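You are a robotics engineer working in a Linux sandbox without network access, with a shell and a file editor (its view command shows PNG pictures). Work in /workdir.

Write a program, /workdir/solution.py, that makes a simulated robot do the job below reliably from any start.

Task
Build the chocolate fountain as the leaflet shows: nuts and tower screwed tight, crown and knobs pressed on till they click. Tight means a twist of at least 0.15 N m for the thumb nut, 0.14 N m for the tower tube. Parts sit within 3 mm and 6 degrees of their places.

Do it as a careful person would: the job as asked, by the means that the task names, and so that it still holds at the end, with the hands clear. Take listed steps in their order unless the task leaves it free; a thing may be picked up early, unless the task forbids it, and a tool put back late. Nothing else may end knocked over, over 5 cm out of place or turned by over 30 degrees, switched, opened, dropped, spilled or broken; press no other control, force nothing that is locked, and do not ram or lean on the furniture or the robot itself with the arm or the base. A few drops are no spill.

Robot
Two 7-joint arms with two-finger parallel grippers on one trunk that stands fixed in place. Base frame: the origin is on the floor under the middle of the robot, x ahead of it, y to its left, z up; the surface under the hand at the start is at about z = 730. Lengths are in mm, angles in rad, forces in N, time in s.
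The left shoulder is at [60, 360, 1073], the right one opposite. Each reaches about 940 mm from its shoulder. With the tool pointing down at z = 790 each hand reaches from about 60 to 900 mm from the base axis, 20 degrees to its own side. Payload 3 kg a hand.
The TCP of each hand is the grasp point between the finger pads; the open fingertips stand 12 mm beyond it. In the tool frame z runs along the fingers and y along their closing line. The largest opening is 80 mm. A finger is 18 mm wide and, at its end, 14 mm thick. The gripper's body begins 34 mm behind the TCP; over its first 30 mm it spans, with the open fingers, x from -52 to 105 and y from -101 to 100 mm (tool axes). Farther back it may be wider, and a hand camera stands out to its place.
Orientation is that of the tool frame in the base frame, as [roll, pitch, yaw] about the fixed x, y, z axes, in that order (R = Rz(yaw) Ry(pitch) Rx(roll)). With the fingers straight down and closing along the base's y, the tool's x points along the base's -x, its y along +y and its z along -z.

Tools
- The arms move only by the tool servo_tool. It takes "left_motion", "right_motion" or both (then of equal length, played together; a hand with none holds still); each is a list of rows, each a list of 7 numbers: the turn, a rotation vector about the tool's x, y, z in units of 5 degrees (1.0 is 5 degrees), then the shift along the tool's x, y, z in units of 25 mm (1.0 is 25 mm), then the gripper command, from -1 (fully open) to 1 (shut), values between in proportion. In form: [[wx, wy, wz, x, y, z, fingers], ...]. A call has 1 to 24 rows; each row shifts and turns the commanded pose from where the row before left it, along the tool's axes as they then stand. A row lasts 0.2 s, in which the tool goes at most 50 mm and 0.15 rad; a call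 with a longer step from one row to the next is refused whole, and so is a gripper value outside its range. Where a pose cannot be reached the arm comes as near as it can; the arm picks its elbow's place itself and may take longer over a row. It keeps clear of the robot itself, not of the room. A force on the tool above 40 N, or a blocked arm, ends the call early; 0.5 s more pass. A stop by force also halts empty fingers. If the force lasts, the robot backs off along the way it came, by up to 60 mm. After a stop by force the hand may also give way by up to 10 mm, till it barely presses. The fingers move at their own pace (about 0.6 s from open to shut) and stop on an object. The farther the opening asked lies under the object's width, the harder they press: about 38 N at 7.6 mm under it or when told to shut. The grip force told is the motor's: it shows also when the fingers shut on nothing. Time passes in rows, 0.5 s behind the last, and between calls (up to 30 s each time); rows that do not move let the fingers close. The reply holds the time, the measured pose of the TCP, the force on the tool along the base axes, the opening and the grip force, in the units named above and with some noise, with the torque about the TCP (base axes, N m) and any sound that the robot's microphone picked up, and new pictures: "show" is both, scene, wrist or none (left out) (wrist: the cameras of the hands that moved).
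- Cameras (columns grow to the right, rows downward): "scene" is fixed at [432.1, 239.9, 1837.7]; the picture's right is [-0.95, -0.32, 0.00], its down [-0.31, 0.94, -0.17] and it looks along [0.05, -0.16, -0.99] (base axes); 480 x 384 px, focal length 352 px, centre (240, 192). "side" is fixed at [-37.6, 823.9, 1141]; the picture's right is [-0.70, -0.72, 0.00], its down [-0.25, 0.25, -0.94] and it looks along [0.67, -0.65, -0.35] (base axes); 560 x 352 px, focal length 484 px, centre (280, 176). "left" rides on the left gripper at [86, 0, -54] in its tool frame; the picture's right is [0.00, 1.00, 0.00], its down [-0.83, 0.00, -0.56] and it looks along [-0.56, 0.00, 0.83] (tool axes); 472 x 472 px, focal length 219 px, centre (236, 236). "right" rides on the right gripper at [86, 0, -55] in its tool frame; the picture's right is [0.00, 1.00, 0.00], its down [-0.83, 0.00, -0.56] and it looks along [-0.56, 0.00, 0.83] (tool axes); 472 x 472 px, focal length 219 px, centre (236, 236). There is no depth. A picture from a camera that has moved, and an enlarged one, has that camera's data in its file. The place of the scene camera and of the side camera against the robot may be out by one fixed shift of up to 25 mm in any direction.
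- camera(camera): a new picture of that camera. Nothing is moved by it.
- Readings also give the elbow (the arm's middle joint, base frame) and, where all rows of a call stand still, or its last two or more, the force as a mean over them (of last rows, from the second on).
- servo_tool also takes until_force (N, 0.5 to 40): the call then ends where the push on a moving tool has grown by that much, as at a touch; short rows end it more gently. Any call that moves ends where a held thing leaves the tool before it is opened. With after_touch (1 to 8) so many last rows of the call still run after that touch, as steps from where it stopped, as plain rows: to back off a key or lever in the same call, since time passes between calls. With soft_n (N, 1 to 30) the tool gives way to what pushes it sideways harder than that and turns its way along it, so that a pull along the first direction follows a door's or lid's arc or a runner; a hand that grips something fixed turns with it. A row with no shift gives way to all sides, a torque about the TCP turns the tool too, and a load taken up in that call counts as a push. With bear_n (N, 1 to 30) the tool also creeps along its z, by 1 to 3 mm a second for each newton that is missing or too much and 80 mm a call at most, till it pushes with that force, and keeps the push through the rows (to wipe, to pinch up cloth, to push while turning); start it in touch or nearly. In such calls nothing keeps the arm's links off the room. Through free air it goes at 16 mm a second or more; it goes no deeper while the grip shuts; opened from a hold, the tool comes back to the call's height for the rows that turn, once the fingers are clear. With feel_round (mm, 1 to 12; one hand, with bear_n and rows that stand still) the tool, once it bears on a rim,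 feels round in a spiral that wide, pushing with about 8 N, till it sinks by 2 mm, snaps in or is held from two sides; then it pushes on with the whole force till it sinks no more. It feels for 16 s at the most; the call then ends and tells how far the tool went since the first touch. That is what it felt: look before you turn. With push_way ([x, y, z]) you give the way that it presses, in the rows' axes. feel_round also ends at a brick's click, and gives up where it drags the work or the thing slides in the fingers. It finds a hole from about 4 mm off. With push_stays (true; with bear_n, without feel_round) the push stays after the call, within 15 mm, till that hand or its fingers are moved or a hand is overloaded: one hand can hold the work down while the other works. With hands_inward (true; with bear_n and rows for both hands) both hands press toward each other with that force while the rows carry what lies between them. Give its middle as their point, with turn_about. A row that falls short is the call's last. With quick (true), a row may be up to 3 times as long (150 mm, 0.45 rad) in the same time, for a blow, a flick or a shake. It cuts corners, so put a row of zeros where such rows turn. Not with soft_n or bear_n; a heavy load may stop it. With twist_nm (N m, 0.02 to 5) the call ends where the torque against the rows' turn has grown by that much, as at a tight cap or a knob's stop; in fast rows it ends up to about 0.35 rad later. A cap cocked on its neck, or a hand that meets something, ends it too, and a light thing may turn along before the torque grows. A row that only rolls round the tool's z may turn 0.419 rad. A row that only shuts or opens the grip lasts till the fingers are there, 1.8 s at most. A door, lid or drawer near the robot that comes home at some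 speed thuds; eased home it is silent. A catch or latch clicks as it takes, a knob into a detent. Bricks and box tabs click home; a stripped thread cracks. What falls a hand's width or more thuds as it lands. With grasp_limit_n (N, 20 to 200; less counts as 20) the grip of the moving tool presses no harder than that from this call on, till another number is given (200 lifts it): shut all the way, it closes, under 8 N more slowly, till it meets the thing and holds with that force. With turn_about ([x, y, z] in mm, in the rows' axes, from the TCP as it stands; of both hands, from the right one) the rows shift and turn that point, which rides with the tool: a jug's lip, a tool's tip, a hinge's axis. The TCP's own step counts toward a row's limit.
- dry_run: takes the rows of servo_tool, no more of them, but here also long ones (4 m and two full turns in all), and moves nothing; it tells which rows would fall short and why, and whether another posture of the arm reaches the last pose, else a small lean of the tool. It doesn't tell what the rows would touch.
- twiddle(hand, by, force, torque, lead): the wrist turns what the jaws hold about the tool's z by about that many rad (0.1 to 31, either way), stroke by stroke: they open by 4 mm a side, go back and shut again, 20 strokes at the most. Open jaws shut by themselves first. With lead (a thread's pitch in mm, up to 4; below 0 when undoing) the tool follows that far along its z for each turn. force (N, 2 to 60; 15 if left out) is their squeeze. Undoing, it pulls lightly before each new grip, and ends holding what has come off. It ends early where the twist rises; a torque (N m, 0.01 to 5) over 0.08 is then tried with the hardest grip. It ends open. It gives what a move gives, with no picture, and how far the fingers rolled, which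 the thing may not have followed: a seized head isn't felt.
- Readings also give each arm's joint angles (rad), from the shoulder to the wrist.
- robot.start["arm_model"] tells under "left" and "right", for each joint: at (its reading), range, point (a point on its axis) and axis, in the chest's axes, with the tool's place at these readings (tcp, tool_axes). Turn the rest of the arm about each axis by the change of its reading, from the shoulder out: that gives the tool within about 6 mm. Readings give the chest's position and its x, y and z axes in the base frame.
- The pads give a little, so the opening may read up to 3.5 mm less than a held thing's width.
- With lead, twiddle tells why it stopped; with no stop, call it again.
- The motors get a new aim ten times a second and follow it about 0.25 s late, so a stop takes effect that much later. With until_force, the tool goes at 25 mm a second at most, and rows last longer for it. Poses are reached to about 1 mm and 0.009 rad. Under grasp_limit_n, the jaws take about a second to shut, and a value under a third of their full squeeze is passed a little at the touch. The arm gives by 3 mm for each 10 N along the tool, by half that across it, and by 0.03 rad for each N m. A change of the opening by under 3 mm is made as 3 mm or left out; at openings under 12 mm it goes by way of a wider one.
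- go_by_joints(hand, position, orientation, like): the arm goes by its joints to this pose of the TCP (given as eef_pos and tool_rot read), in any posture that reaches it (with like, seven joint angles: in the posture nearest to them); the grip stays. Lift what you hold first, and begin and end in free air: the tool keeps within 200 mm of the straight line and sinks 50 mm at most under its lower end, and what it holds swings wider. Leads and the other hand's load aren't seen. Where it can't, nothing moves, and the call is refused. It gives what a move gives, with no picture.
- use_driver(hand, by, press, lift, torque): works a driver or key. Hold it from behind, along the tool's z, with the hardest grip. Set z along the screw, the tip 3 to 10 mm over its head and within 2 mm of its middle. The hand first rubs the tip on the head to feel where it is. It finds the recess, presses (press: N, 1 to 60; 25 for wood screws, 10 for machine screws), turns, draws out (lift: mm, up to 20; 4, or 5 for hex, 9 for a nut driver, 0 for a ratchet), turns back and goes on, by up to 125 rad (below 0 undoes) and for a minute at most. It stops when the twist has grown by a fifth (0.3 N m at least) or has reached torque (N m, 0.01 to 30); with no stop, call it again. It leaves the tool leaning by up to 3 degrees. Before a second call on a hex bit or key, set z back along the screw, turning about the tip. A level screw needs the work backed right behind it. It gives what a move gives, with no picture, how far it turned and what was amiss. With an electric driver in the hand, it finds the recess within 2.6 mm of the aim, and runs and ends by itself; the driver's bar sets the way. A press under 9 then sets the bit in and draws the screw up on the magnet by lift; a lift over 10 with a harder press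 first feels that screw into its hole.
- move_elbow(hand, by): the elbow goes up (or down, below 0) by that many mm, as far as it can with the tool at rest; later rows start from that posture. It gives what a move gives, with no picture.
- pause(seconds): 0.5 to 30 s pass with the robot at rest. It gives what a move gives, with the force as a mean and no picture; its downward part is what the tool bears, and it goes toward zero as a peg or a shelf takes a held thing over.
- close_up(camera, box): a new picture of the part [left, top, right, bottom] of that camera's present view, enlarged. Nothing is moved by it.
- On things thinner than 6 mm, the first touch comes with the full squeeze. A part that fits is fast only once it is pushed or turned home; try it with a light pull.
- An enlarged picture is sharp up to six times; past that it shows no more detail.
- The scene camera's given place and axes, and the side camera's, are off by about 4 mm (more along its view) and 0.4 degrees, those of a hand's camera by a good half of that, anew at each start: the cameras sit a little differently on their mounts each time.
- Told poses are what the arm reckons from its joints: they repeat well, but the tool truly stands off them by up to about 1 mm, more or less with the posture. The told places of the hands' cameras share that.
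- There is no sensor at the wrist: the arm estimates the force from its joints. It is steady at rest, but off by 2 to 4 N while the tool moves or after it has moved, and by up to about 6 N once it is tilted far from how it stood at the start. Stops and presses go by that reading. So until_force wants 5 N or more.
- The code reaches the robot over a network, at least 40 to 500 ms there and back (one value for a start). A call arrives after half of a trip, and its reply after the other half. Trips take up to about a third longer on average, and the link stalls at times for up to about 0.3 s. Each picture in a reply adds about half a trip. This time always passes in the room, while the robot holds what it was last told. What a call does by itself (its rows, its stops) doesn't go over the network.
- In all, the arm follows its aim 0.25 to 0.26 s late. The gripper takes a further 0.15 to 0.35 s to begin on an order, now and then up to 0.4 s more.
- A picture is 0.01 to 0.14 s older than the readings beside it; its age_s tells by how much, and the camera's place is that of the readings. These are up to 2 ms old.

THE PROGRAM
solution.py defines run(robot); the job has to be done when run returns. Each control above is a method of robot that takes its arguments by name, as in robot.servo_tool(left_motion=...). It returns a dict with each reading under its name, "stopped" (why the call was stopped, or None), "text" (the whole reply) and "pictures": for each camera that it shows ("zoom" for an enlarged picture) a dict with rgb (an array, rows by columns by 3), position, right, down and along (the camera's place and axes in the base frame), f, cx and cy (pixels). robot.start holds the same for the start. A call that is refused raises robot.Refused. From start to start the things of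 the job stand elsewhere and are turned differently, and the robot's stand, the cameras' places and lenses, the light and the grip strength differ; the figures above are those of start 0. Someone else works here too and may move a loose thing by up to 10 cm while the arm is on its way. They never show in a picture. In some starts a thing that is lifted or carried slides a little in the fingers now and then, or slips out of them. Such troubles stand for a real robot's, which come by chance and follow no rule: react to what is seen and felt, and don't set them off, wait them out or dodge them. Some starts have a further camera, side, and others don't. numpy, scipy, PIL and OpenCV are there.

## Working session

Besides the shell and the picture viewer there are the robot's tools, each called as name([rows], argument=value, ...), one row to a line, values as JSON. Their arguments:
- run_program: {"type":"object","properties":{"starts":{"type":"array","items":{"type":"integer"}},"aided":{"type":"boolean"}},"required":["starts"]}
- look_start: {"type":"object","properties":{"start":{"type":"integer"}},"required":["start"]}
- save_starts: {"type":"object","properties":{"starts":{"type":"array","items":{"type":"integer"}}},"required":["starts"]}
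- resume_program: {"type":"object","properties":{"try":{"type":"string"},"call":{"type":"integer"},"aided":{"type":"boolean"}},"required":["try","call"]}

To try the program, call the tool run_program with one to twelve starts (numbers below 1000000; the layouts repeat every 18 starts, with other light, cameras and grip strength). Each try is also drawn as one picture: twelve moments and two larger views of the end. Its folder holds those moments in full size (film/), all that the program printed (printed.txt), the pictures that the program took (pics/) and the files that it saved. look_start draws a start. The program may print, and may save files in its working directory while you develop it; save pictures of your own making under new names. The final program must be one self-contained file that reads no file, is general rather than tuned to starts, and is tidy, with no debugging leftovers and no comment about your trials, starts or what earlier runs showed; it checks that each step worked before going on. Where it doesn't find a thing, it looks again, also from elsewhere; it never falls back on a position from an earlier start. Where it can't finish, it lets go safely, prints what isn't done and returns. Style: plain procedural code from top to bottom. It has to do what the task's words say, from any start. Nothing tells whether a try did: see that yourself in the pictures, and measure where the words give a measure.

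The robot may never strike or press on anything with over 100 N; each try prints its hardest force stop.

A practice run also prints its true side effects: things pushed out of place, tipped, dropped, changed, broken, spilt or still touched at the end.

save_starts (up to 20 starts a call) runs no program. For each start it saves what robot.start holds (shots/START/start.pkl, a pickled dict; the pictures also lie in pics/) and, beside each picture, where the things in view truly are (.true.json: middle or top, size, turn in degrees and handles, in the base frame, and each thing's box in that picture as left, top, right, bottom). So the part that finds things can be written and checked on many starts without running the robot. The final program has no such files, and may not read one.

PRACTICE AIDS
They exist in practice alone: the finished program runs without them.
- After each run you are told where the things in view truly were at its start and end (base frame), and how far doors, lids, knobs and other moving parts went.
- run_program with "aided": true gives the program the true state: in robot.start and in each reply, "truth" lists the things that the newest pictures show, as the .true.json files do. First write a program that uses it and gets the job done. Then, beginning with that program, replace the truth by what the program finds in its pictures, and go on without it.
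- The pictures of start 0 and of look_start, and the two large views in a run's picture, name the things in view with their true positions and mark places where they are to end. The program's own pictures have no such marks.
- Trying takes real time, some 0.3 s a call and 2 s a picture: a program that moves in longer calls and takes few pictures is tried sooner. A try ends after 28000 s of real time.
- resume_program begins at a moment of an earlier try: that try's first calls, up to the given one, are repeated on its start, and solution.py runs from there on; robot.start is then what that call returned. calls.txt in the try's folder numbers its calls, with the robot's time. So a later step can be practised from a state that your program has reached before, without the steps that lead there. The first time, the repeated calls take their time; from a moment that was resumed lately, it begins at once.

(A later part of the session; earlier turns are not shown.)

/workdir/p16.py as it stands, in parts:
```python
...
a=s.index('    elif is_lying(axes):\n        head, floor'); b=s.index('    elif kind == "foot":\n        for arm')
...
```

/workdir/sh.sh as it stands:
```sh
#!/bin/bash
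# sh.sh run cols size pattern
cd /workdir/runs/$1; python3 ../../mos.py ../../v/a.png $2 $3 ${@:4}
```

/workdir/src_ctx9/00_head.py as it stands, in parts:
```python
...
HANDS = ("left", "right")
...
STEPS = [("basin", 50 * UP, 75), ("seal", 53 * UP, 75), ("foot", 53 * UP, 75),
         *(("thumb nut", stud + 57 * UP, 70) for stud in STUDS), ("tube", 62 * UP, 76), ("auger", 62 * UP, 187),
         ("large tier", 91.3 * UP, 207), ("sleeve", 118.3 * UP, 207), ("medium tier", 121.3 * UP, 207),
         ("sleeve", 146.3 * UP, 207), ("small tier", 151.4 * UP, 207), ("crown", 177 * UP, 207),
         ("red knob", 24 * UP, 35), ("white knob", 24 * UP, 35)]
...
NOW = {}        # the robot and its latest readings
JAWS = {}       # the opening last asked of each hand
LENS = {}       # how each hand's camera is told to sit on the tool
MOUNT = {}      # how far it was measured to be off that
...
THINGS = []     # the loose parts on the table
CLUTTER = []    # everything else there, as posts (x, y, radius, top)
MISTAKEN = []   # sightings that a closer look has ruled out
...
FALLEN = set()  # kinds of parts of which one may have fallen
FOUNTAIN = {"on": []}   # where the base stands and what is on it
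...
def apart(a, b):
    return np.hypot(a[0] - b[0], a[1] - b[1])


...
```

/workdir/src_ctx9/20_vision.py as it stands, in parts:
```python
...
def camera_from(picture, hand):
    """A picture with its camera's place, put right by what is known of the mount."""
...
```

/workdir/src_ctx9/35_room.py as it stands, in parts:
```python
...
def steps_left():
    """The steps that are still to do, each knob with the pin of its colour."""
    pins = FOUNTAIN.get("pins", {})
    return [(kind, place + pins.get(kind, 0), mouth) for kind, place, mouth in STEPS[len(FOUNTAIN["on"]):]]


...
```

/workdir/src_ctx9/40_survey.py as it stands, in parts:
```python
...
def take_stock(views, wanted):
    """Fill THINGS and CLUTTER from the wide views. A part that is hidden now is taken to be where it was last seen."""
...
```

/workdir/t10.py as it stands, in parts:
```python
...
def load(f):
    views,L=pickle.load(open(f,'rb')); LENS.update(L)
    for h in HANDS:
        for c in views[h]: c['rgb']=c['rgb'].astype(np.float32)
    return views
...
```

```bash
cd /workdir && ls runs/054_start423/pics/*.png | xargs -n1 basename | sed -n 60,220p | tr '\n' ' '; cut -c1-150 runs/054_start423/calls.txt | sed -n 120,200p | awk '{printf "%s:%s:%s  ", $1,$2,$4}'; cat mos.py; cat dev_tail.py
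```

```text
187_left.png 187_right.png 190_zoom.png 191_zoom.png 192_zoom.png 193_zoom.png 194_zoom.png 195_zoom.png 196_zoom.png 197_zoom.png 201_left.png 201_right.png 202_left.png 202_right.png 203_left.png 203_right.png 205_zoom.png 206_zoom.png 207_zoom.png 208_zoom.png 209_zoom.png 210_zoom.png 211_zoom.png 212_zoom.png 218_zoom.png 220_left.png 220_right.png 221_left.png 221_right.png 222_left.png 222_right.png 224_zoom.png 225_zoom.png 226_zoom.png 227_zoom.png 228_zoom.png 229_zoom.png 230_zoom.png 231_zoom.png 235_left.png 235_right.png 236_left.png 236_right.png 237_left.png 237_right.png 239_zoom.png 240_zoom.png 241_zoom.png 242_zoom.png 243_zoom.png 244_zoom.png 245_zoom.png 246_zoom.png 252_zoom.png 253_zoom.png 255_left.png 255_right.png 256_left.png 256_right.png 257_left.png 257_right.png 259_zoom.png 260_zoom.png 261_zoom.png 262_zoom.png 263_zoom.png 264_zoom.png 265_zoom.png 266_zoom.png 270_left.png 270_right.png 271_left.png 271_right.png 272_left.png 272_right.png 274_zoom.png 275_zoom.png 276_zoom.png 277_zoom.png 278_zoom.png 279_zoom.png 280_zoom.png 281_zoom.png 287_zoom.png 288_zoom.png 290_left.png 290_right.png 291_left.png 291_right.png 292_left.png 292_right.png 294_zoom.png 295_zoom.png 296_zoom.png 297_zoom.png 298_zoom.png 299_zoom.png 300_zoom.png 301_zoom.png 305_left.png 305_right.png 306_left.png 306_right.png 307_left.png 307_right.png 309_zoom.png 310_zoom.png 311_zoom.png 312_zoom.png 313_zoom.png 314_zoom.png 315_zoom.png 316_zoom.png 326_zoom.png 327_zoom.png 329_left.png 329_right.png 330_left.png 330_right.png 331_left.png 331_right.png 333_zoom.png 334_zoom.png 335_zoom.png 336_zoom.png 337_zoom.png 338_zoom.png 339_zoom.png 340_zoom.png 346_zoom.png 348_left.png 348_right.png 349_left.png 349_right.png 350_left.png 350_right.png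 352_zoom.png 353_zoom.png 354_zoom.png 355_zoom.png 356_zoom.png 357_zoom.png 358_zoom.png 359_zoom.png 362_left.png 362_right.png 363_left.png 363_right.png 365_left.png 365_right.png 367_zoom.png 368_zoom.png 369_zoom.png 370_zoom.png 371_zoom.png 372_zoom.png 373_zoom.png 374_zoom.png 384_zoom.png 385_zoom.png 120:382.2:dry_run  121:385.0:servo_tool  122:385.1:close_up  123:385.3:close_up  124:385.8:dry_run  125:387.2:servo_tool  126:388.7:servo_tool  127:389.8:servo_tool  128:391.0:servo_tool  129:393.8:servo_tool  130:393.9:close_up  131:394.3:close_up  132:396.8:servo_tool  133:396.9:close_up  134:398.3:servo_tool  135:399.5:servo_tool  136:402.1:servo_tool  137:403.2:servo_tool  138:404.4:servo_tool  139:405.6:servo_tool  140:406.7:servo_tool  141:437.2:twiddle  142:476.7:twiddle  143:477.8:servo_tool  144:508.2:twiddle  145:509.4:servo_tool  146:548.4:twiddle  147:595.3:twiddle  148:607.9:twiddle  149:609.5:servo_tool  150:610.4:dry_run  151:615.1:servo_tool  152:615.1:close_up  153:620.3:servo_tool  154:623.0:servo_tool  155:625.0:servo_tool  156:626.4:servo_tool  157:628.8:servo_tool  158:628.9:close_up  159:628.9:close_up  160:629.0:close_up  161:629.1:close_up  162:629.2:close_up  163:629.3:close_up  164:629.4:close_up  165:629.5:close_up  166:662.9:servo_tool  167:666.1:servo_tool  168:668.9:servo_tool  169:671.1:servo_tool  170:673.3:servo_tool  171:674.7:servo_tool  172:674.8:close_up  173:674.9:close_up  174:675.0:close_up  175:675.1:close_up  176:675.2:close_up  177:675.3:close_up  178:675.4:close_up  179:675.5:close_up  180:708.0:servo_tool  181:710.4:servo_tool  182:710.8:dry_run  183:716.7:servo_tool  184:716.7:close_up  185:725.3:servo_tool  186:728.6:servo_tool  187:729.8:servo_tool  188:732.0:servo_tool  189:733.2:servo_tool  190:733.3:close_up  191:733.4:close_up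  192:733.5:close_up  193:733.6:close_up  194:733.7:close_up  195:733.8:close_up  196:733.9:close_up  197:734.0:close_up  198:766.8:servo_tool  199:769.5:servo_tool  200:772.9:servo_tool  import sys
from PIL import Image, ImageDraw
def mos(files,out,cols=3,size=None,rot=False):
    ims=[Image.open(f).convert('RGB') for f in files]
    if rot: ims=[i.rotate(180) for i in ims]
    if size: ims=[i.resize((size,int(size*i.size[1]/i.size[0])),Image.LANCZOS) for i in ims]
    w=max(i.size[0] for i in ims);h=max(i.size[1] for i in ims)
    M=Image.new('RGB',(w*cols,h*((len(ims)+cols-1)//cols)))
    for k,(i,f) in enumerate(zip(ims,files)):
        M.paste(i,((k%cols)*w,(k//cols)*h)); ImageDraw.Draw(M).text(((k%cols)*w+3,(k//cols)*h+3),f.split('/')[-1],fill=(255,255,0))
    M.save(out)
if __name__=='__main__':
    mos(sys.argv[4:],sys.argv[1],int(sys.argv[2]),int(sys.argv[3]) or None)

# ================= DEV =================
import pickle as _pk, time as _time, re as _re
np.set_printoptions(precision=2,suppress=True,linewidth=170)
_LOG=open('log.txt','w')
def log(*a):
    print(*a,file=_LOG,flush=True)
class _Dev:
    def __init__(s,r,n): s.r=r; s.n=n; s.h='left'; s.start=r.start; s.Refused=r.Refused
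    def __getattr__(s,name):
        f=getattr(s.r,name)
        def g(**k):
            s.n+=1
            try: rep=f(**k)
            except s.r.Refused as e:
                log(f'#{s.n} {name} REFUSED {e}'); raise
            h=k.get('hand') or ('left' if 'left_motion' in k else 'right' if 'right_motion' in k else getattr(s,'h','left')); s.h=h
            o={a:(len(b) if a.endswith('_motion') else b) for a,b in k.items() if a not in('hand','box')}
            if h+'_eef_pos' in rep:
                t=rep['text']
                extra=[l for l in t.split('\n') if l.strip() and not _re.match(r'(t:|left_|right_|chest|truth|left joints|right joints)',l)]
                log(f"#{s.n} {name[:5]} {' '.join(f'{a}={b}' for a,b in o.items()).replace('_motion','')} t{rep['t']:.0f} {np.array(rep[h+'_eef_pos'])} F{np.array(rep[h+'_ft_force'])} M{np.array(rep[h+'_moment'])} o{rep[h+'_opening']} g{rep[h+'_grip_force']} j{np.array(rep[h+'_joint angles'][:3]).round(1)}",' | '.join(extra)[:400])
            elif name=='dry_run': log(f'#{s.n} dry',rep['text'][:200])
            return rep
        return g
_N=[0]
def overlay(c,P,name,col=(0,255,0)):
    im=np.ascontiguousarray(c['rgb'][...,::-1].astype(np.uint8))
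    for q in project(c,P)-0.5:
        if abs(q).max()<3000: cv2.circle(im,(int(q[0]*8),int(q[1]*8)),8,col,-1,cv2.LINE_AA,3)
    _N[0]+=1
    cv2.imwrite(f'o{NOW["robot"].n:03d}_{_N[0]:03d}_{name}.jpg',im,[1,88])
_locate=locate
def locate(camera,shape,near,axes,*a,**k):
    r=_locate(camera,shape,near,axes,*a,**k)
    if camera['rgb'].shape[0]>600 or _Q[0]: return r
    log('    loc',r[0],'moved',r[0]-near,'tilt',np.degrees(lean_of(r[1][:,2])[:2]),'dyaw',round(np.degrees(turn_of(r[1]@axes.T)[2]),1),'share',round(r[2],2))
    overlay(camera,placed(shape,r[0],r[1])[0],'loc')
    return r
_Q=[0]
_find_part=find_part
def find_part(camera,kind,at,axes,*a):
    _Q[0]=1; r=_find_part(camera,kind,at,axes,*a); _Q[0]=0
    if camera['rgb'].shape[0]<=600:
        log('    find',kind,r[0],'moved',r[0]-at,'share',round(r[2],2))
        overlay(camera,placed(shape_of(kind,camera['at'],r[0],r[1]),r[0],r[1])[0],'find')
    return r
_camera_from=camera_from
def camera_from(picture,hand):
    c=_camera_from(picture,hand)
    _pk.dump(dict(c,rgb=cv2.imencode('.png',picture['rgb'])[1]),open(f'c{NOW["robot"].n:03d}.pkl','wb'))
    return c
_solve_mount=solve_mount
def solve_mount(hand,*a):
    r=_solve_mount(hand,*a); log('    mount',hand,MOUNT[hand][:3],np.degrees(MOUNT[hand][3:]),'misfit',round(r,2)); return r
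_STATE=('JAWS','LENS','MOUNT','HELD','THINGS','FOUNTAIN','CLUTTER','MISTAKEN','FAILED','FALLEN')
X={}
def checkpoint(name):
    n=NOW['robot'].n
    _pk.dump((n,{k:globals()[k] for k in _STATE+('X',)},{k:v for k,v in NOW.items() if k not in('robot','pictures','truth','text')}),open(f'ck_{name}.pkl','wb'))
    log(f'=== checkpoint {name} call {n}')
def dev_begin(robot):
    if _RESUME:
        n,st,now=_pk.loads(_RESUME)
        for k,v in st.items():
            g=globals()[k]
            g.extend(v) if isinstance(g,list) else g.update(v)
        NOW.update(now); NOW.update(robot.start); NOW['robot']=_Dev(robot,n)
        return True
    NOW.update(robot.start); NOW['robot']=_Dev(robot,0)
    return False
```

```bash
cd /workdir && ls runs/054_start423/pics/*.png | xargs -n1 basename | sed -n 1,60p | tr '\n' ' '; ./sh.sh 054_start423 4 400 pics/183_zoom.png pics/184_zoom.png pics/185_zoom.png pics/218_zoom.png pics/252_zoom.png pics/253_zoom.png pics/287_zoom.png pics/288_zoom.png pics/326_zoom.png pics/327_zoom.png pics/346_zoom.png pics/384_zoom.png 2>&1 | tail -3; cat src/20_vision.py src/30_find.py
```

```text
    fp = builtins.open(filename, "rb")
FileNotFoundError: [Errno 2] No such file or directory: 'pics/184_zoom.png'
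# ---------------------------------------------------------------- outlines in pictures

def camera_from(picture, hand):
    """A picture with its camera's place, put right by what is known of the mount."""
    told = np.column_stack([picture["right"], picture["down"], picture["along"]])
    camera = {"rgb": picture["rgb"].astype(np.float32), "f": picture["f"],
              "centre": np.array([picture["cx"], picture["cy"]], float), "size": np.array(picture["rgb"].shape[1::-1]),
              "tool": (*pose(hand), NOW[hand + "_opening"]),
              "told": (np.array(picture["position"], float), Rotation.from_matrix(told).as_matrix())}
    return remounted(camera, MOUNT[hand])


def remounted(camera, mount):
    at, axes = camera["told"]
    return dict(camera, at=at + axes @ mount[:3], axes=axes @ turn(mount[3:]))


def project(camera, points):
    local = (points - camera["at"]) @ camera["axes"]
    return local[..., :2] / np.maximum(local[..., 2:], 1.0) * camera["f"] + camera["centre"]


def sample(image, pixels):
    pixels = (pixels - 0.5).astype(np.float32)
    return cv2.remap(image, pixels[..., 0], pixels[..., 1], cv2.INTER_LINEAR, borderMode=cv2.BORDER_REPLICATE)


def in_view(camera, points):
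    """Which points lie in the picture and are not hidden by the camera's own fingers or palm."""
    pixels = project(camera, points)
    seen = np.all((pixels > 2) & (pixels < camera["size"] - 2), axis=-1)
    at, axes, opening = camera["tool"]
    eye = (camera["at"] - at) @ axes
    ray = (points - at) @ axes - eye
    ray = np.where(abs(ray) < 1e-6, 1e-6, ray)
    boxes = [((-24, -104, -115), (24, 104, -36))]
    for side in (-1, 1):
        for z0, z1, inner, outer in ((-12, 11, -0.5, 15.5), (-24, -12, 5, 23), (-37, -24, 5, 28)):
            ys = sorted((side * (opening / 2 + inner), side * (opening / 2 + outer)))
            boxes.append(((-11, ys[0], z0), (11, ys[1], z1)))
    for low, high in boxes:
        a, b = (np.array(low) - eye) / ray, (np.array(high) - eye) / ray
        enter, leave = np.minimum(a, b).max(-1), np.maximum(a, b).min(-1)
        seen &= ~((enter < leave) & (enter < 1) & (leave > 0))
    return seen


def edge_map(rgb):
    """Thin edges, each as the cosine and sine of twice the angle of its normal, weaker where it is faint."""
    light = cv2.GaussianBlur(np.log(rgb + 25), (0, 0), 0.7)
    down, right = cv2.Sobel(light, -1, 0, 1, scale=0.125), cv2.Sobel(light, -1, 1, 0, scale=0.125)
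    cos2, sin2 = (right * right - down * down).sum(2), 2 * (right * down).sum(2)
    power, angle = np.hypot(cos2, sin2), np.arctan2(sin2, cos2) / 2
    index = np.stack(np.meshgrid(np.arange(rgb.shape[1]), np.arange(rgb.shape[0])), -1) + 0.5
    across = np.stack([np.cos(angle), np.sin(angle)], -1)
    ridge = (power >= sample(power, index + across)) & (power >= sample(power, index - across))
    weight = 2.4 * ridge / (power + 0.025 ** 2)
    return cv2.GaussianBlur(np.stack([cos2 * weight, sin2 * weight], -1).astype(np.float32), (0, 0), 0.9)


def outline(rings, spacing=1.5, most=72):
    """Points and tangents of level circles (radius, z) or (radius, z, x, y)."""
    points, tangents = [], []
    for radius, z, *middle in rings:
        count = int(np.clip(2 * np.pi * radius / spacing, 16, most))
        angles = (np.arange(count) + 0.37) * 2 * np.pi / count
        out = np.column_stack([np.cos(angles), np.sin(angles), np.zeros(count)])
        points.append(out * radius + (*(middle or (0, 0)), z))
        tangents.append(np.cross(UP, out))
    return np.vstack(points), np.vstack(tangents)


def joined(*shapes):
    return tuple(np.vstack(arrays) for arrays in zip(*shapes))


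def placed(shape, at, axes):
    return shape[0] @ axes.T + at, shape[1] @ axes.T


def hidden(points, eye, drums):
    """Which points stacked cylinders (radius, low, high) hide from the eye."""
    rays = (eye - points) / np.linalg.norm(eye - points, axis=1, keepdims=True)
    probes = points[:, None] + rays[:, None] * np.append(np.arange(1.0, 60.0), np.arange(60.0, 300.0, 3))[:, None]
    out, z = np.hypot(probes[..., 0], probes[..., 1]), probes[..., 2]
    return np.any([(out < radius - 0.1) & (z > low) & (z < high) for radius, low, high in drums], axis=(0, 2))


def unhidden(shape, eye, drums):
    shown = ~hidden(shape[0], eye, drums)
    return shape[0][shown], shape[1][shown]


def turned_outline(eye, drums, bores=()):
    """What stacked cylinders show to an eye in their own frame: rims, sides and bores."""
    rims = [(radius, z) for radius, *ends in drums for z in ends]
    rims = [(radius, z) for radius, z in rims
            if not any(z == level and 0 < abs(radius - other) < 2 for other, level in rims)]
    shapes = [outline(rims + list(bores))]
    for radius, low, high in drums:
        heights = np.arange(low + 1, high, 1.5)[:, None] * UP
        for side in (-1, 1) if np.hypot(*eye[:2]) > radius + 0.2 * abs(eye[2] - high) else ():
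            edge = radius * heading(bearing(eye) + side * np.arccos(radius / np.hypot(*eye[:2])))
            shapes.append((edge + heights, 0 * heights + UP))
    return unhidden(joined(*shapes), eye, drums)


def likeliest(camera, posed, reach):
    """A few different sets of numbers within +-reach at which the outline that posed() gives lies on edges."""
    chance = np.random.default_rng(0)
    numbers = chance.uniform(-1, 1, (5000, len(reach))) * reach
    numbers[:1500] *= chance.uniform(0, 0.6, (1500, 1))
    points = posed(np.zeros((1, len(reach))))[0][0]
    seen = np.flatnonzero(in_view(camera, points))
    if len(seen) < 12:
        return numbers[:0]
    seen = seen[::len(seen) // 90 + 1]
    pixels = project(camera, posed(np.vstack([0 * reach, np.diag(reach)]), seen)[0])
    sway = np.maximum(np.linalg.norm(pixels[1:] - pixels[0], axis=2).mean(1), 1e-6)
    blur = 2.0
    while blur < 8 and np.prod(np.maximum(sway / blur, 1)) > 2500:
        blur *= 2
    for blur in (blur, max(blur / 2, 1.5), 1.5):
        small = cv2.resize(camera["rgb"], None, fx=1 / blur, fy=1 / blur, interpolation=cv2.INTER_AREA)
        edges = np.pad(edge_map(small), ((1, 1), (1, 1), (0, 0)))
        points, tangents = posed(numbers, seen)
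        pixels = project(camera, points)
        run, rise = np.moveaxis(project(camera, points + 0.1 * tangents) - pixels, -1, 0)
        cos2, sin2 = np.moveaxis(sample(edges, pixels / blur + 1), -1, 0)
        match = (cos2 * (rise * rise - run * run) - sin2 * 2 * run * rise) / (run * run + rise * rise + 1e-12)
        order = np.argsort(-match.mean(1))[:300]
        pixels, best = pixels[order], []
        while len(order) and len(best) < 12:
            best.append(numbers[order[0]])
            other = np.linalg.norm(pixels - pixels[0], axis=2).mean(1) > 2 * blur
            order, pixels = order[other], pixels[other]
        jitter = np.minimum(blur / sway, 0.3) * reach * chance.uniform(0, 1.5, (100 * len(best), 1))
        numbers = np.clip(np.repeat(best, 100, axis=0) + jitter * chance.normal(size=jitter.shape), -reach, reach)
    return np.array(best[:3])


def nearest_edges(camera, points, tangents, span):
    """For each outline point the nearest clear edge within `span` pixels: its pixel and normal, and if there is one."""
    if "light" not in camera:
        camera["light"] = cv2.GaussianBlur(np.sqrt(camera["rgb"] + 10), (0, 0), 1.0)
    pixels = project(camera, points)
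    along = project(camera, points + 0.1 * tangents) - pixels
    along /= np.linalg.norm(along, axis=1, keepdims=True) + 1e-9
    normals = along[:, ::-1] * (1, -1)
    steps = np.arange(-np.ceil(span) - 1, np.ceil(span) + 1.1, 0.5)
    line = pixels[:, None] + steps[None, :, None] * normals[:, None]
    behind, here, ahead = (sample(camera["light"], line + k * along[:, None]) for k in (-1.5, 0, 1.5))
    profile = (behind + here + ahead) / 3
    slope = np.linalg.norm(profile[:, 2:] - profile[:, :-2], axis=2)
    slant = np.linalg.norm(ahead - behind, axis=2)[:, 1:-1] / 3
    steps = steps[1:-1]
    middle = slope[:, 1:-1]
    crests = (middle >= slope[:, :-2]) & (middle > slope[:, 2:]) & (middle > 2.5 * slant[:, 1:-1])
    merit = crests * np.minimum(middle, 0.5 * slope.max(1, keepdims=True)) * np.exp(-0.7 * (steps[1:-1] / span) ** 2)
    best, row = merit.argmax(1) + 1, np.arange(len(points))
    before, top, after = slope[row, best - 1], slope[row, best], slope[row, best + 1]
    offset = steps[best] + 0.25 * (before - after) / np.minimum(before - 2 * top + after, -1e-6)
    return pixels + normals * offset[:, None], normals, (merit.max(1) > 0) & (top > 0.15)


def refine(camera, posed, numbers, spread):
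    """Fit the numbers to the edges. Returns them and the share of the visible outline that then lies on an edge."""
    trials = np.vstack([0 * spread, np.diag(spread) * 1e-3])
    for span in (5, 4, 3, 3):
        points, tangents = (array[0] for array in posed(numbers[None]))
        edges, normals, found = nearest_edges(camera, points, tangents, span)
        seen = in_view(camera, points)
        found = np.flatnonzero(found & seen)
        if len(found) < 12:
            return numbers, 0.0
        for _ in range(3):
            misses = ((project(camera, posed(numbers + trials, found)[0]) - edges[found]) * normals[found]).sum(2)
            miss, slopes = misses[0], (misses[1:] - misses[0]) * 1e3
            weights = 1 / (1 + (miss / max(0.4, 1.5 * np.median(abs(miss)))) ** 2) ** 2
            normal = (slopes * weights) @ slopes.T + 8 * np.eye(len(spread))
            numbers = numbers - spread * np.linalg.solve(normal, slopes @ (weights * miss) + 8 * numbers / spread)
    return numbers, float((abs(miss) < 1.0).sum() / max(seen.sum(), 0.5 * len(seen)))


def locate(camera, shape, at, axes, reach, frame=np.eye(3), pivot=None):
    """Find an outline whose place and turn may be off by `reach` (three shifts, three turns) along the frame's axes.

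    Returns its place, its axes and the share of it that was seen there."""
    points, tangents = placed(shape, at, axes)
    middle = points.mean(0)
    pivot = middle if pivot is None else pivot
    swell = (points - middle) / np.linalg.norm(points - middle, axis=1).mean()
    reach = np.maximum([*reach, 0.2], 1e-4)

    def posed(numbers, which=slice(None)):
        turns = turn(-numbers[:, 3:6] @ frame.T)
        moved = (points[which] - pivot + swell[which] * numbers[:, 6, None, None]) @ turns
        return moved + pivot + (numbers[:, :3] @ frame.T)[:, None], tangents[which] @ turns

    fits = [refine(camera, posed, numbers, reach / 2) for numbers in likeliest(camera, posed, reach)]
    numbers, share = max(fits, key=lambda fit: fit[1], default=(0 * reach, 0.0))
    turned = turn(frame @ numbers[3:6])
    return pivot + turned @ (at - pivot) + frame @ numbers[:3], turned @ axes, share


# ---------------------------------------------------------------- the parts' shapes, and looking at them

def radius_of(kind):
    return max(radius for radius, _, _ in PARTS[kind]["drums"])


def core_of(kind):
    """The radius within which nothing else can stand."""
    return 21.5 if kind == "foot" else radius_of(kind)


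def height_of(kind):
    return PARTS[kind]["drums"][-1][2]


def rims_of(kind):
    return outline([(radius, z) for radius, *ends in PARTS[kind]["drums"] for z in ends], 12.0, 24)


def is_upright(axes):
    return axes[2, 2] > 0.7


def is_lying(axes):
    return abs(axes[2, 2]) <= 0.7


def resting(kind, axes, spot):
    """A part that is turned so and rests on the level of a spot, with its middle over that."""
    low = (rims_of(kind)[0] @ axes.T)[:, 2].min()
    return {"kind": kind, "at": spot - axes[:, 2] * (1, 1, 0) * height_of(kind) / 2 - low * UP, "axes": axes}


def at_studs(rings):
    return outline([(radius, z, x, y) for radius, z in rings for x, y, _ in STUDS])


def helix(eye):
    """The edge of the auger's flights, as far as the eye sees it."""
    z = np.linspace(38, 118, 180)
    angle = z * 2 * np.pi / AUGER_PITCH
    edge = (np.column_stack([13.3 * np.cos(angle), 13.3 * np.sin(angle), z]),
            np.column_stack([-np.sin(angle), np.cos(angle), np.full(len(z), 0.22)]))
    return unhidden(edge, eye, [(12.3, 0, 102), (6.6, 102, 141.5)])


def face_of(kind, eye):
    """The part's entry, with what shows from beneath if the eye, in the part's frame, is there."""
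    return PARTS[kind] | (PARTS[kind].get("under", {}) if eye[2] < 0 else {})


def shape_of(kind, eye, at, axes):
    """The outline, in its own frame, that a part at this pose shows to the eye."""
    eye = (eye - at) @ axes
    part = face_of(kind, eye)
    if kind == "auger" and axes[2, 2] > 0.9:
        return joined(helix(eye), turned_outline(eye, [(6.6, 110, 141.5)], part["rings"]))
    if kind == "auger":
        return turned_outline(eye, [(12.5, 0, 14), (4, 14, 117), (6.6, 117, 141.5)])
    if kind == "crown" and eye[2] < height_of(kind) + 0.4 * np.hypot(*eye[:2]):
        flare = [(22.8, 16, 29.9), (25.6, 27, 29.9)]
        return unhidden(turned_outline(eye, [(21.5, 0, 20)], part["rings"][:2]), eye, flare)
    if "bores" in part:
        return turned_outline(eye, part["drums"], part["bores"])
    return joined(outline(part["rings"]), at_studs(part["holes"])) if "holes" in part else outline(part["rings"])


def find_part(camera, kind, at, axes, reach, rise=0.3):
    """Find a part within `reach` of this place and within `rise` of its height. One that is not on a level may lean."""
    shape, lean = shape_of(kind, camera["at"], at, axes), 0.04 * max(rise - 2, 0)
    if is_lying(axes):
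        swivel = min(1.8 * reach / height_of(kind), 0.35)
        lengthwise = spin(bearing(axes[:, 2]))
        at, axes, share = locate(camera, shape, at, axes, (reach, reach, rise, 0, 0.03 * rise, swivel), lengthwise)
        if kind == "auger":
            fits = [locate(camera, helix((camera["at"] - at) @ turned), at, turned, (0, 0, 0, 0, 0, 0.6), axes, at)
                    for turned in (axes @ spin(yaw) for yaw in range(6))]
            _, axes, flights = max(fits, key=lambda fit: fit[2])
            share = (share + flights) / 2
        return at, axes, share
    if kind == "auger":
        fits = []
        for turned in (axes @ spin(yaw) for yaw in (0, 2.1, -2.1)):
            shape = shape_of(kind, camera["at"], at, turned)
            there, turned, _ = locate(camera, shape, at, turned, (reach, reach, 0, 0, 0, 1.1), pivot=at)
            for shift, lean in ((3.5, 0.07), (0.5, 0.01)):
                shape = shape_of(kind, camera["at"], there, turned)
                there, turned, share = locate(camera, shape, there, turned, (shift, shift, rise, lean, lean, 0.3))
            fits.append((there, turned, share))
        return max(fits, key=lambda fit: fit[2])
    if "holes" in PARTS[kind]:
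        part = face_of(kind, (camera["at"] - at) @ axes)
        at, axes, _ = locate(camera, outline(part["rings"]), at, axes, (reach, reach, rise, lean, lean, 0))
        shift = 1 + 10 * lean
        _, axes, _ = locate(camera, at_studs(part["holes"]), at, axes, (shift, shift, 0, 0, 0, 1.1), axes, at)
        return locate(camera, shape, at, axes, (1, 1, 0.3 + 10 * lean, lean / 2, lean / 2, 0.05), pivot=at)
    return locate(camera, shape, at, axes, (reach, reach, rise, lean, lean, 0))


def find_either_way(camera, kind, at, axes, reach, rise):
    """Find a long part that lies about so, or end for end."""
    guesses = (at, axes), (at + axes[:, 2] * height_of(kind), axes @ turn((np.pi, 0, 0)))
    return max((find_part(camera, kind, *guess, reach, rise) for guess in guesses), key=lambda fit: fit[2])


def find_fallen(camera, kind, spot, reach, rise):
    """Find a part that rests within `reach` of this spot in any of the ways that it can."""
    fits = []
    for tilt in (0.0, *RESTS.get(kind, ())):
        for way in np.radians(np.arange(0, 360, 30)) if 0 < tilt < 3 else [0.0]:
            guess = resting(kind, spin(way) @ turn((0, tilt, 0)), spot)
            fits.append(find_part(camera, kind, guess["at"], guess["axes"], reach, rise))
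    fits.sort(key=lambda fit: -fit[2])
    at, axes, share = max((find_part(camera, kind, *fit[:2], 2.0, rise) for fit in fits[:6]), key=lambda fit: fit[2])
    if kind.endswith("knob") and not is_lying(axes):
        top = np.append(at[:2], spot[2] + height_of(kind))
        bore, face = (np.median(sample(camera["rgb"], project(camera, outline([(radius, 0)])[0] + top)[None]).sum(2))
                      for radius in (1.2, 7))
        at, axes = (top, turn((np.pi, 0, 0))) if bore < 0.7 * face else (top - height_of(kind) * UP, np.eye(3))
    return at, axes, share


def lens_at(hand, at, axes):
    """The hand's camera, without a picture, when the tool has this pose."""
    lens = LENS[hand]
    opening = NOW[hand + "_opening"] if hand in HELD else JAWS[hand]
    return dict(lens, at=at + axes @ lens["at"], axes=axes @ lens["axes"], tool=(at, axes, opening))


def eye_of(hand):
    return lens_at(hand, *pose(hand))["at"]


def look(hand, points, margin=4.0):
    """An enlarged picture from the hand's camera that takes in these points."""
    lens = lens_at(hand, *pose(hand))
    shifts = margin * np.array([[1, 1, 0], [1, -1, 0], [-1, 1, 0], [-1, -1, 0]])
    pixels = np.clip(project(lens, np.reshape(points, (-1, 1, 3)) + shifts).reshape(-1, 2), 0, lens["size"])
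    half = np.clip(np.ptp(pixels, axis=0).max() / 2 + 3, lens["size"].max() / 12, lens["size"].min() / 2)
    middle = np.clip((pixels.min(0) + pixels.max(0)) / 2, half, lens["size"] - half)
    reply = call("close_up", camera=hand, box=[float(edge) for edge in (*middle - half, *middle + half)])
    return camera_from(reply["pictures"]["zoom"], hand)


def solve_mount(hand, views, height):
    """Set the camera's mount so that all views of one point, of known height, agree. Returns the worst misfit."""
    spread = np.array([3.0, 3.0, 4.0] + [0.005] * 3 + [50, 50, 0.7])
    guess = np.array([0.0] * 6 + [*views[-1][1][:2], height])

    def misses(change):
        numbers, result = guess + change * spread, [change]
        for camera, point in views:
            seen = (point - camera["at"]) @ camera["axes"]
            moved = remounted(camera, numbers[:6])
            due = (numbers[6:] - moved["at"]) @ moved["axes"]
            result += [np.cross(due, seen) / np.linalg.norm(seen) / 0.12, [np.linalg.norm(due) - np.linalg.norm(seen)]]
        return np.concatenate(result)

    answer = least_squares(misses, np.zeros(9))
    MOUNT[hand] = answer.x[:6] * spread[:6]
    return abs(answer.fun).max()
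```

```bash
cd /workdir && ./sh.sh 054_start423 4 360 pics/183_zoom.png pics/218_zoom.png pics/252_zoom.png pics/253_zoom.png pics/287_zoom.png pics/288_zoom.png pics/326_zoom.png pics/327_zoom.png pics/346_zoom.png pics/384_zoom.png pics/385_zoom.png pics/185_left.png
```

```text
(no output)
```

View /workdir/v/a.png

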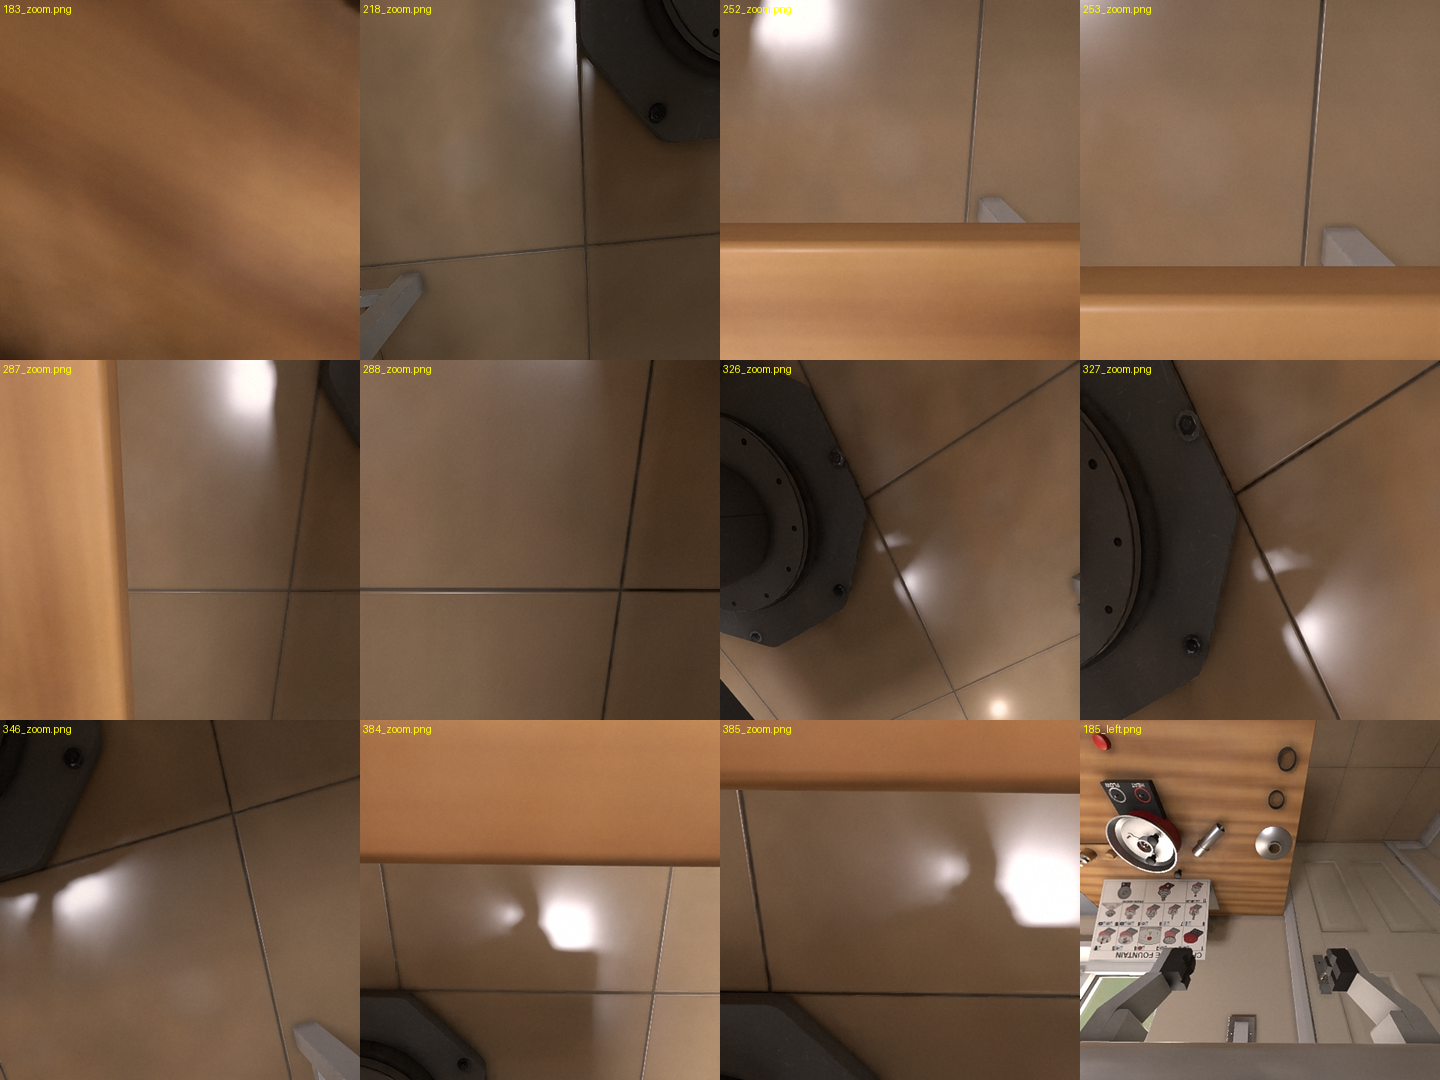

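```bash
cd /workdir && cat runs/054_start423/pics/185_left.json; echo; cat runs/054_start423/pics/190_zoom.json; echo; cat > t70.py <<'EOF'
exec(open('off.py').read())
D='runs/054_start423/pics/'
def pic(n):
    p=json.load(open(D+n+'.json')); p['rgb']=np.array(Image.open(D+n+'.png').convert('RGB')); return p
print(pic('000_left').keys())
EOF
python3 t70.py; ls runs/054_start423/pics/*.true.json | head; ls shots/9/pics
```

```text
{"position": [460.7, 330.9, 1231.4], "right": [-0.0046, 1.0, -0.0028], "down": [0.6618, 0.0052, 0.7497], "along": [0.7497, 0.0016, -0.6618], "f": 219.4, "cx": 236.0, "cy": 236.0, "age_s": 0.122}
{"position": [510.4, 329.3, 1229.9], "right": [-0.0033, 1.0, -0.0037], "down": [0.8983, 0.0046, 0.4392], "along": [0.4392, -0.0019, -0.8984], "f": 609.4, "cx": 472.0, "cy": 655.6, "age_s": 0.117}
dict_keys(['position', 'right', 'down', 'along', 'f', 'cx', 'cy', 'age_s', 'rgb'])
000_left.json
000_left.png
000_left.true.json
000_right.json
000_right.png
000_right.true.json
000_scene.json
000_scene.png
000_scene.true.json
000_side.json
000_side.png
000_side.true.jsonls: cannot access 'runs/054_start423/pics/*.true.json': No such file or directory
```

```bash
cd /workdir && cat > off2.py <<'EOF'
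exec(open('/workdir/off.py').read())
def pic(D,n):
    p=json.load(open(D+n+'.json')); p['rgb']=np.array(Image.open(D+n+'.png').convert('RGB')); return p
def setup(D):
    for h in HANDS:
        p=pic(D,'000_'+h)
        ax=np.column_stack([[0,1,0],[-.83,0,-.56],[-.56,0,.83]]); ax=Rotation.from_matrix(ax).as_matrix()
        LENS[h]={'at':np.array([86,0,-54.]),'axes':ax,'f':p['f'],'centre':np.array([p['cx'],p['cy']]),'size':np.array([472.,472])}
        MOUNT[h]=np.zeros(6); JAWS[h]=80.; NOW[h+'_opening']=80.
def cam(p,h):
    told=Rotation.from_matrix(np.column_stack([p['right'],p['down'],p['along']])).as_matrix()
    A=told@LENS[h]['axes'].T; at=np.array(p['position'])-A@LENS[h]['at']
    NOW[h+'_eef_pos']=at; NOW[h+'_tool_rot']=Rotation.from_matrix(A).as_euler('xyz')
    return camera_from(p,h)
def views_of(D,wide,z0):
    V={}
    for k,h in enumerate(HANDS):
        V[h]=[cam(pic(D,f'{n:03d}_{h}'),h) for n in wide]
        t=[pic(D,f'{z0+4*k+i:03d}_zoom') for i in range(4)]
        whole=np.vstack([np.hstack([t[0]['rgb'],t[1]['rgb']]),np.hstack([t[2]['rgb'],t[3]['rgb']])])
        V[h].append(cam(dict(t[0],rgb=whole),h))
    return V
EOF
cat > t70.py <<'EOF'
exec(open('off2.py').read())
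D='runs/054_start423/pics/'; setup(D)
V=views_of(D,(1,2,3),6); take_stock(V,[k for k,_,_ in STEPS])
print([(t['kind'],t['at'][:2].round().tolist(),round(float(t['score']),2)) for t in THINGS])
FOUNTAIN['on']=[(k,p) for k,p,_ in STEPS[:5]]
nuts=[t for t in THINGS if t['kind']=='thumb nut']; keep=min(nuts,key=lambda t:apart(t['at'],(840,118)))
THINGS[:]=[t for t in THINGS if t['kind'] not in('basin','seal','foot','thumb nut') or t is keep]
MISTAKEN.append(('thumb nut',keep['at'])); FALLEN.add('thumb nut')
_admit=admit
def admit(s,least,w,b):
    n=[(t['at'][:2].round().tolist(),round(float(t['axes'][2,2]),1),round(float(t['score']),2)) for t in s if t['kind']=='thumb nut']
    if n: print('   ',n)
    _admit(s,least,w,b)
for wide,z in (((185,186,187),190),((201,202,203),205),((220,221,222),224)):
    V=views_of(D,wide,z); take_stock(V,[k for k,_,_ in steps_left()])
    t=[t for t in THINGS if t['kind']=='thumb nut']; print(z,[(x['at'].round(),x['score']) for x in t])
    if z==190: pickle.dump((THINGS,CLUTTER,FOUNTAIN,LENS,NOW),open('s423.pkl','wb')); cv2.imwrite('v/a.png',np.hstack([V[h][3]['rgb'][...,::-1] for h in HANDS[::-1]])[:, :].astype(np.uint8))
    for x in t: MISTAKEN.append(('thumb nut',x['at']))
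EOF
time python3 t70.py
```

```text
[('red knob', [504.0, -12.0], 0.91), ('basin', [543.0, 237.0], 0.9), ('seal', [680.0, 264.0], 0.89), ('white knob', [479.0, -88.0], 0.86), ('medium tier', [588.0, -250.0], 0.86), ('foot', [803.0, 237.0], 0.86), ('thumb nut', [839.0, 121.0], 0.84), ('small tier', [606.0, -384.0], 0.83), ('thumb nut', [500.0, 106.0], 0.82), ('large tier', [752.0, 376.0], 0.8), ('thumb nut', [584.0, -160.0], 0.79), ('sleeve', [535.0, 392.0], 0.77), ('sleeve', [619.0, 373.0], 0.76), ('crown', [728.0, -356.0], 0.72), ('tube', [771.0, 122.0], 0.92)]
    [([862.0, 27.0], 1.0, 0.82), ([860.0, 28.0], 1.0, 0.68), ([982.0, 444.0], -0.0, 0.53), ([863.0, 27.0], 1.0, 0.97), ([348.0, 278.0], 1.0, 0.46), ([956.0, 552.0], -0.0, 0.53), ([398.0, 253.0], 0.3, 0.37), ([361.0, 124.0], -0.0, 0.36), ([916.0, -18.0], 0.3, 0.4), ([705.0, 208.0], -0.0, 0.44), ([861.0, 28.0], 1.0, 0.77), ([743.0, -376.0], 0.3, 0.56), ([343.0, -55.0], -0.0, 0.52), ([366.0, -78.0], 0.0, 0.37), ([917.0, -30.0], 0.0, 0.43), ([331.0, -164.0], -0.0, 0.37), ([957.0, -4.0], 0.0, 0.4), ([592.0, -294.0], 0.3, 0.31)]
190 [(array([863.,  27., 730.]), np.float32(0.9666548))]
    [([861.0, 27.0], 1.0, 0.59), ([777.0, 619.0], -0.0, 0.36), ([422.0, 154.0], 0.3, 0.28), ([269.0, 126.0], 1.0, 0.33), ([435.0, 100.0], 1.0, 0.38), ([287.0, 193.0], -0.0, 0.44), ([792.0, 451.0], 0.3, 0.27), ([773.0, 505.0], 0.0, 0.23), ([673.0, 393.0], 0.3, 0.34), ([278.0, -114.0], 0.3, 0.4), ([328.0, -136.0], 0.3, 0.41), ([751.0, -375.0], 0.3, 0.54), ([291.0, -248.0], 1.0, 0.4), ([574.0, -203.0], -0.0, 0.35), ([274.0, -152.0], 0.0, 0.4), ([799.0, -246.0], 0.0, 0.42), ([559.0, -361.0], 0.3, 0.4)]
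205 [(array([861.,  27., 730.]), np.float64(0.5856498874784486))]
    [([862.0, 26.0], 1.0, 0.82), ([860.0, 27.0], 1.0, 0.78), ([951.0, -194.0], 1.0, 0.64), ([837.0, 607.0], 0.0, 0.29), ([410.0, 193.0], 1.0, 0.29), ([823.0, 524.0], 0.3, 0.25), ([852.0, 455.0], 0.3, 0.34), ([863.0, 26.0], 1.0, 1.0), ([414.0, 136.0], 0.3, 0.39), ([708.0, 394.0], -0.0, 0.33), ([929.0, 666.0], -0.0, 0.51), ([943.0, -199.0], 0.3, 0.5), ([994.0, -189.0], 0.3, 0.76), ([752.0, -373.0], -0.0, 0.43), ([405.0, -118.0], 1.0, 0.34), ([860.0, 28.0], 1.0, 0.85), ([576.0, -205.0], 0.0, 0.31), ([437.0, -174.0], 0.3, 0.28), ([401.0, -232.0], 0.3, 0.34)]
224 [(array([ 994., -189.,  737.]), np.float32(0.7553042))]
real	7m13.937s
user	6m53.042s
sys	0m52.212s
```

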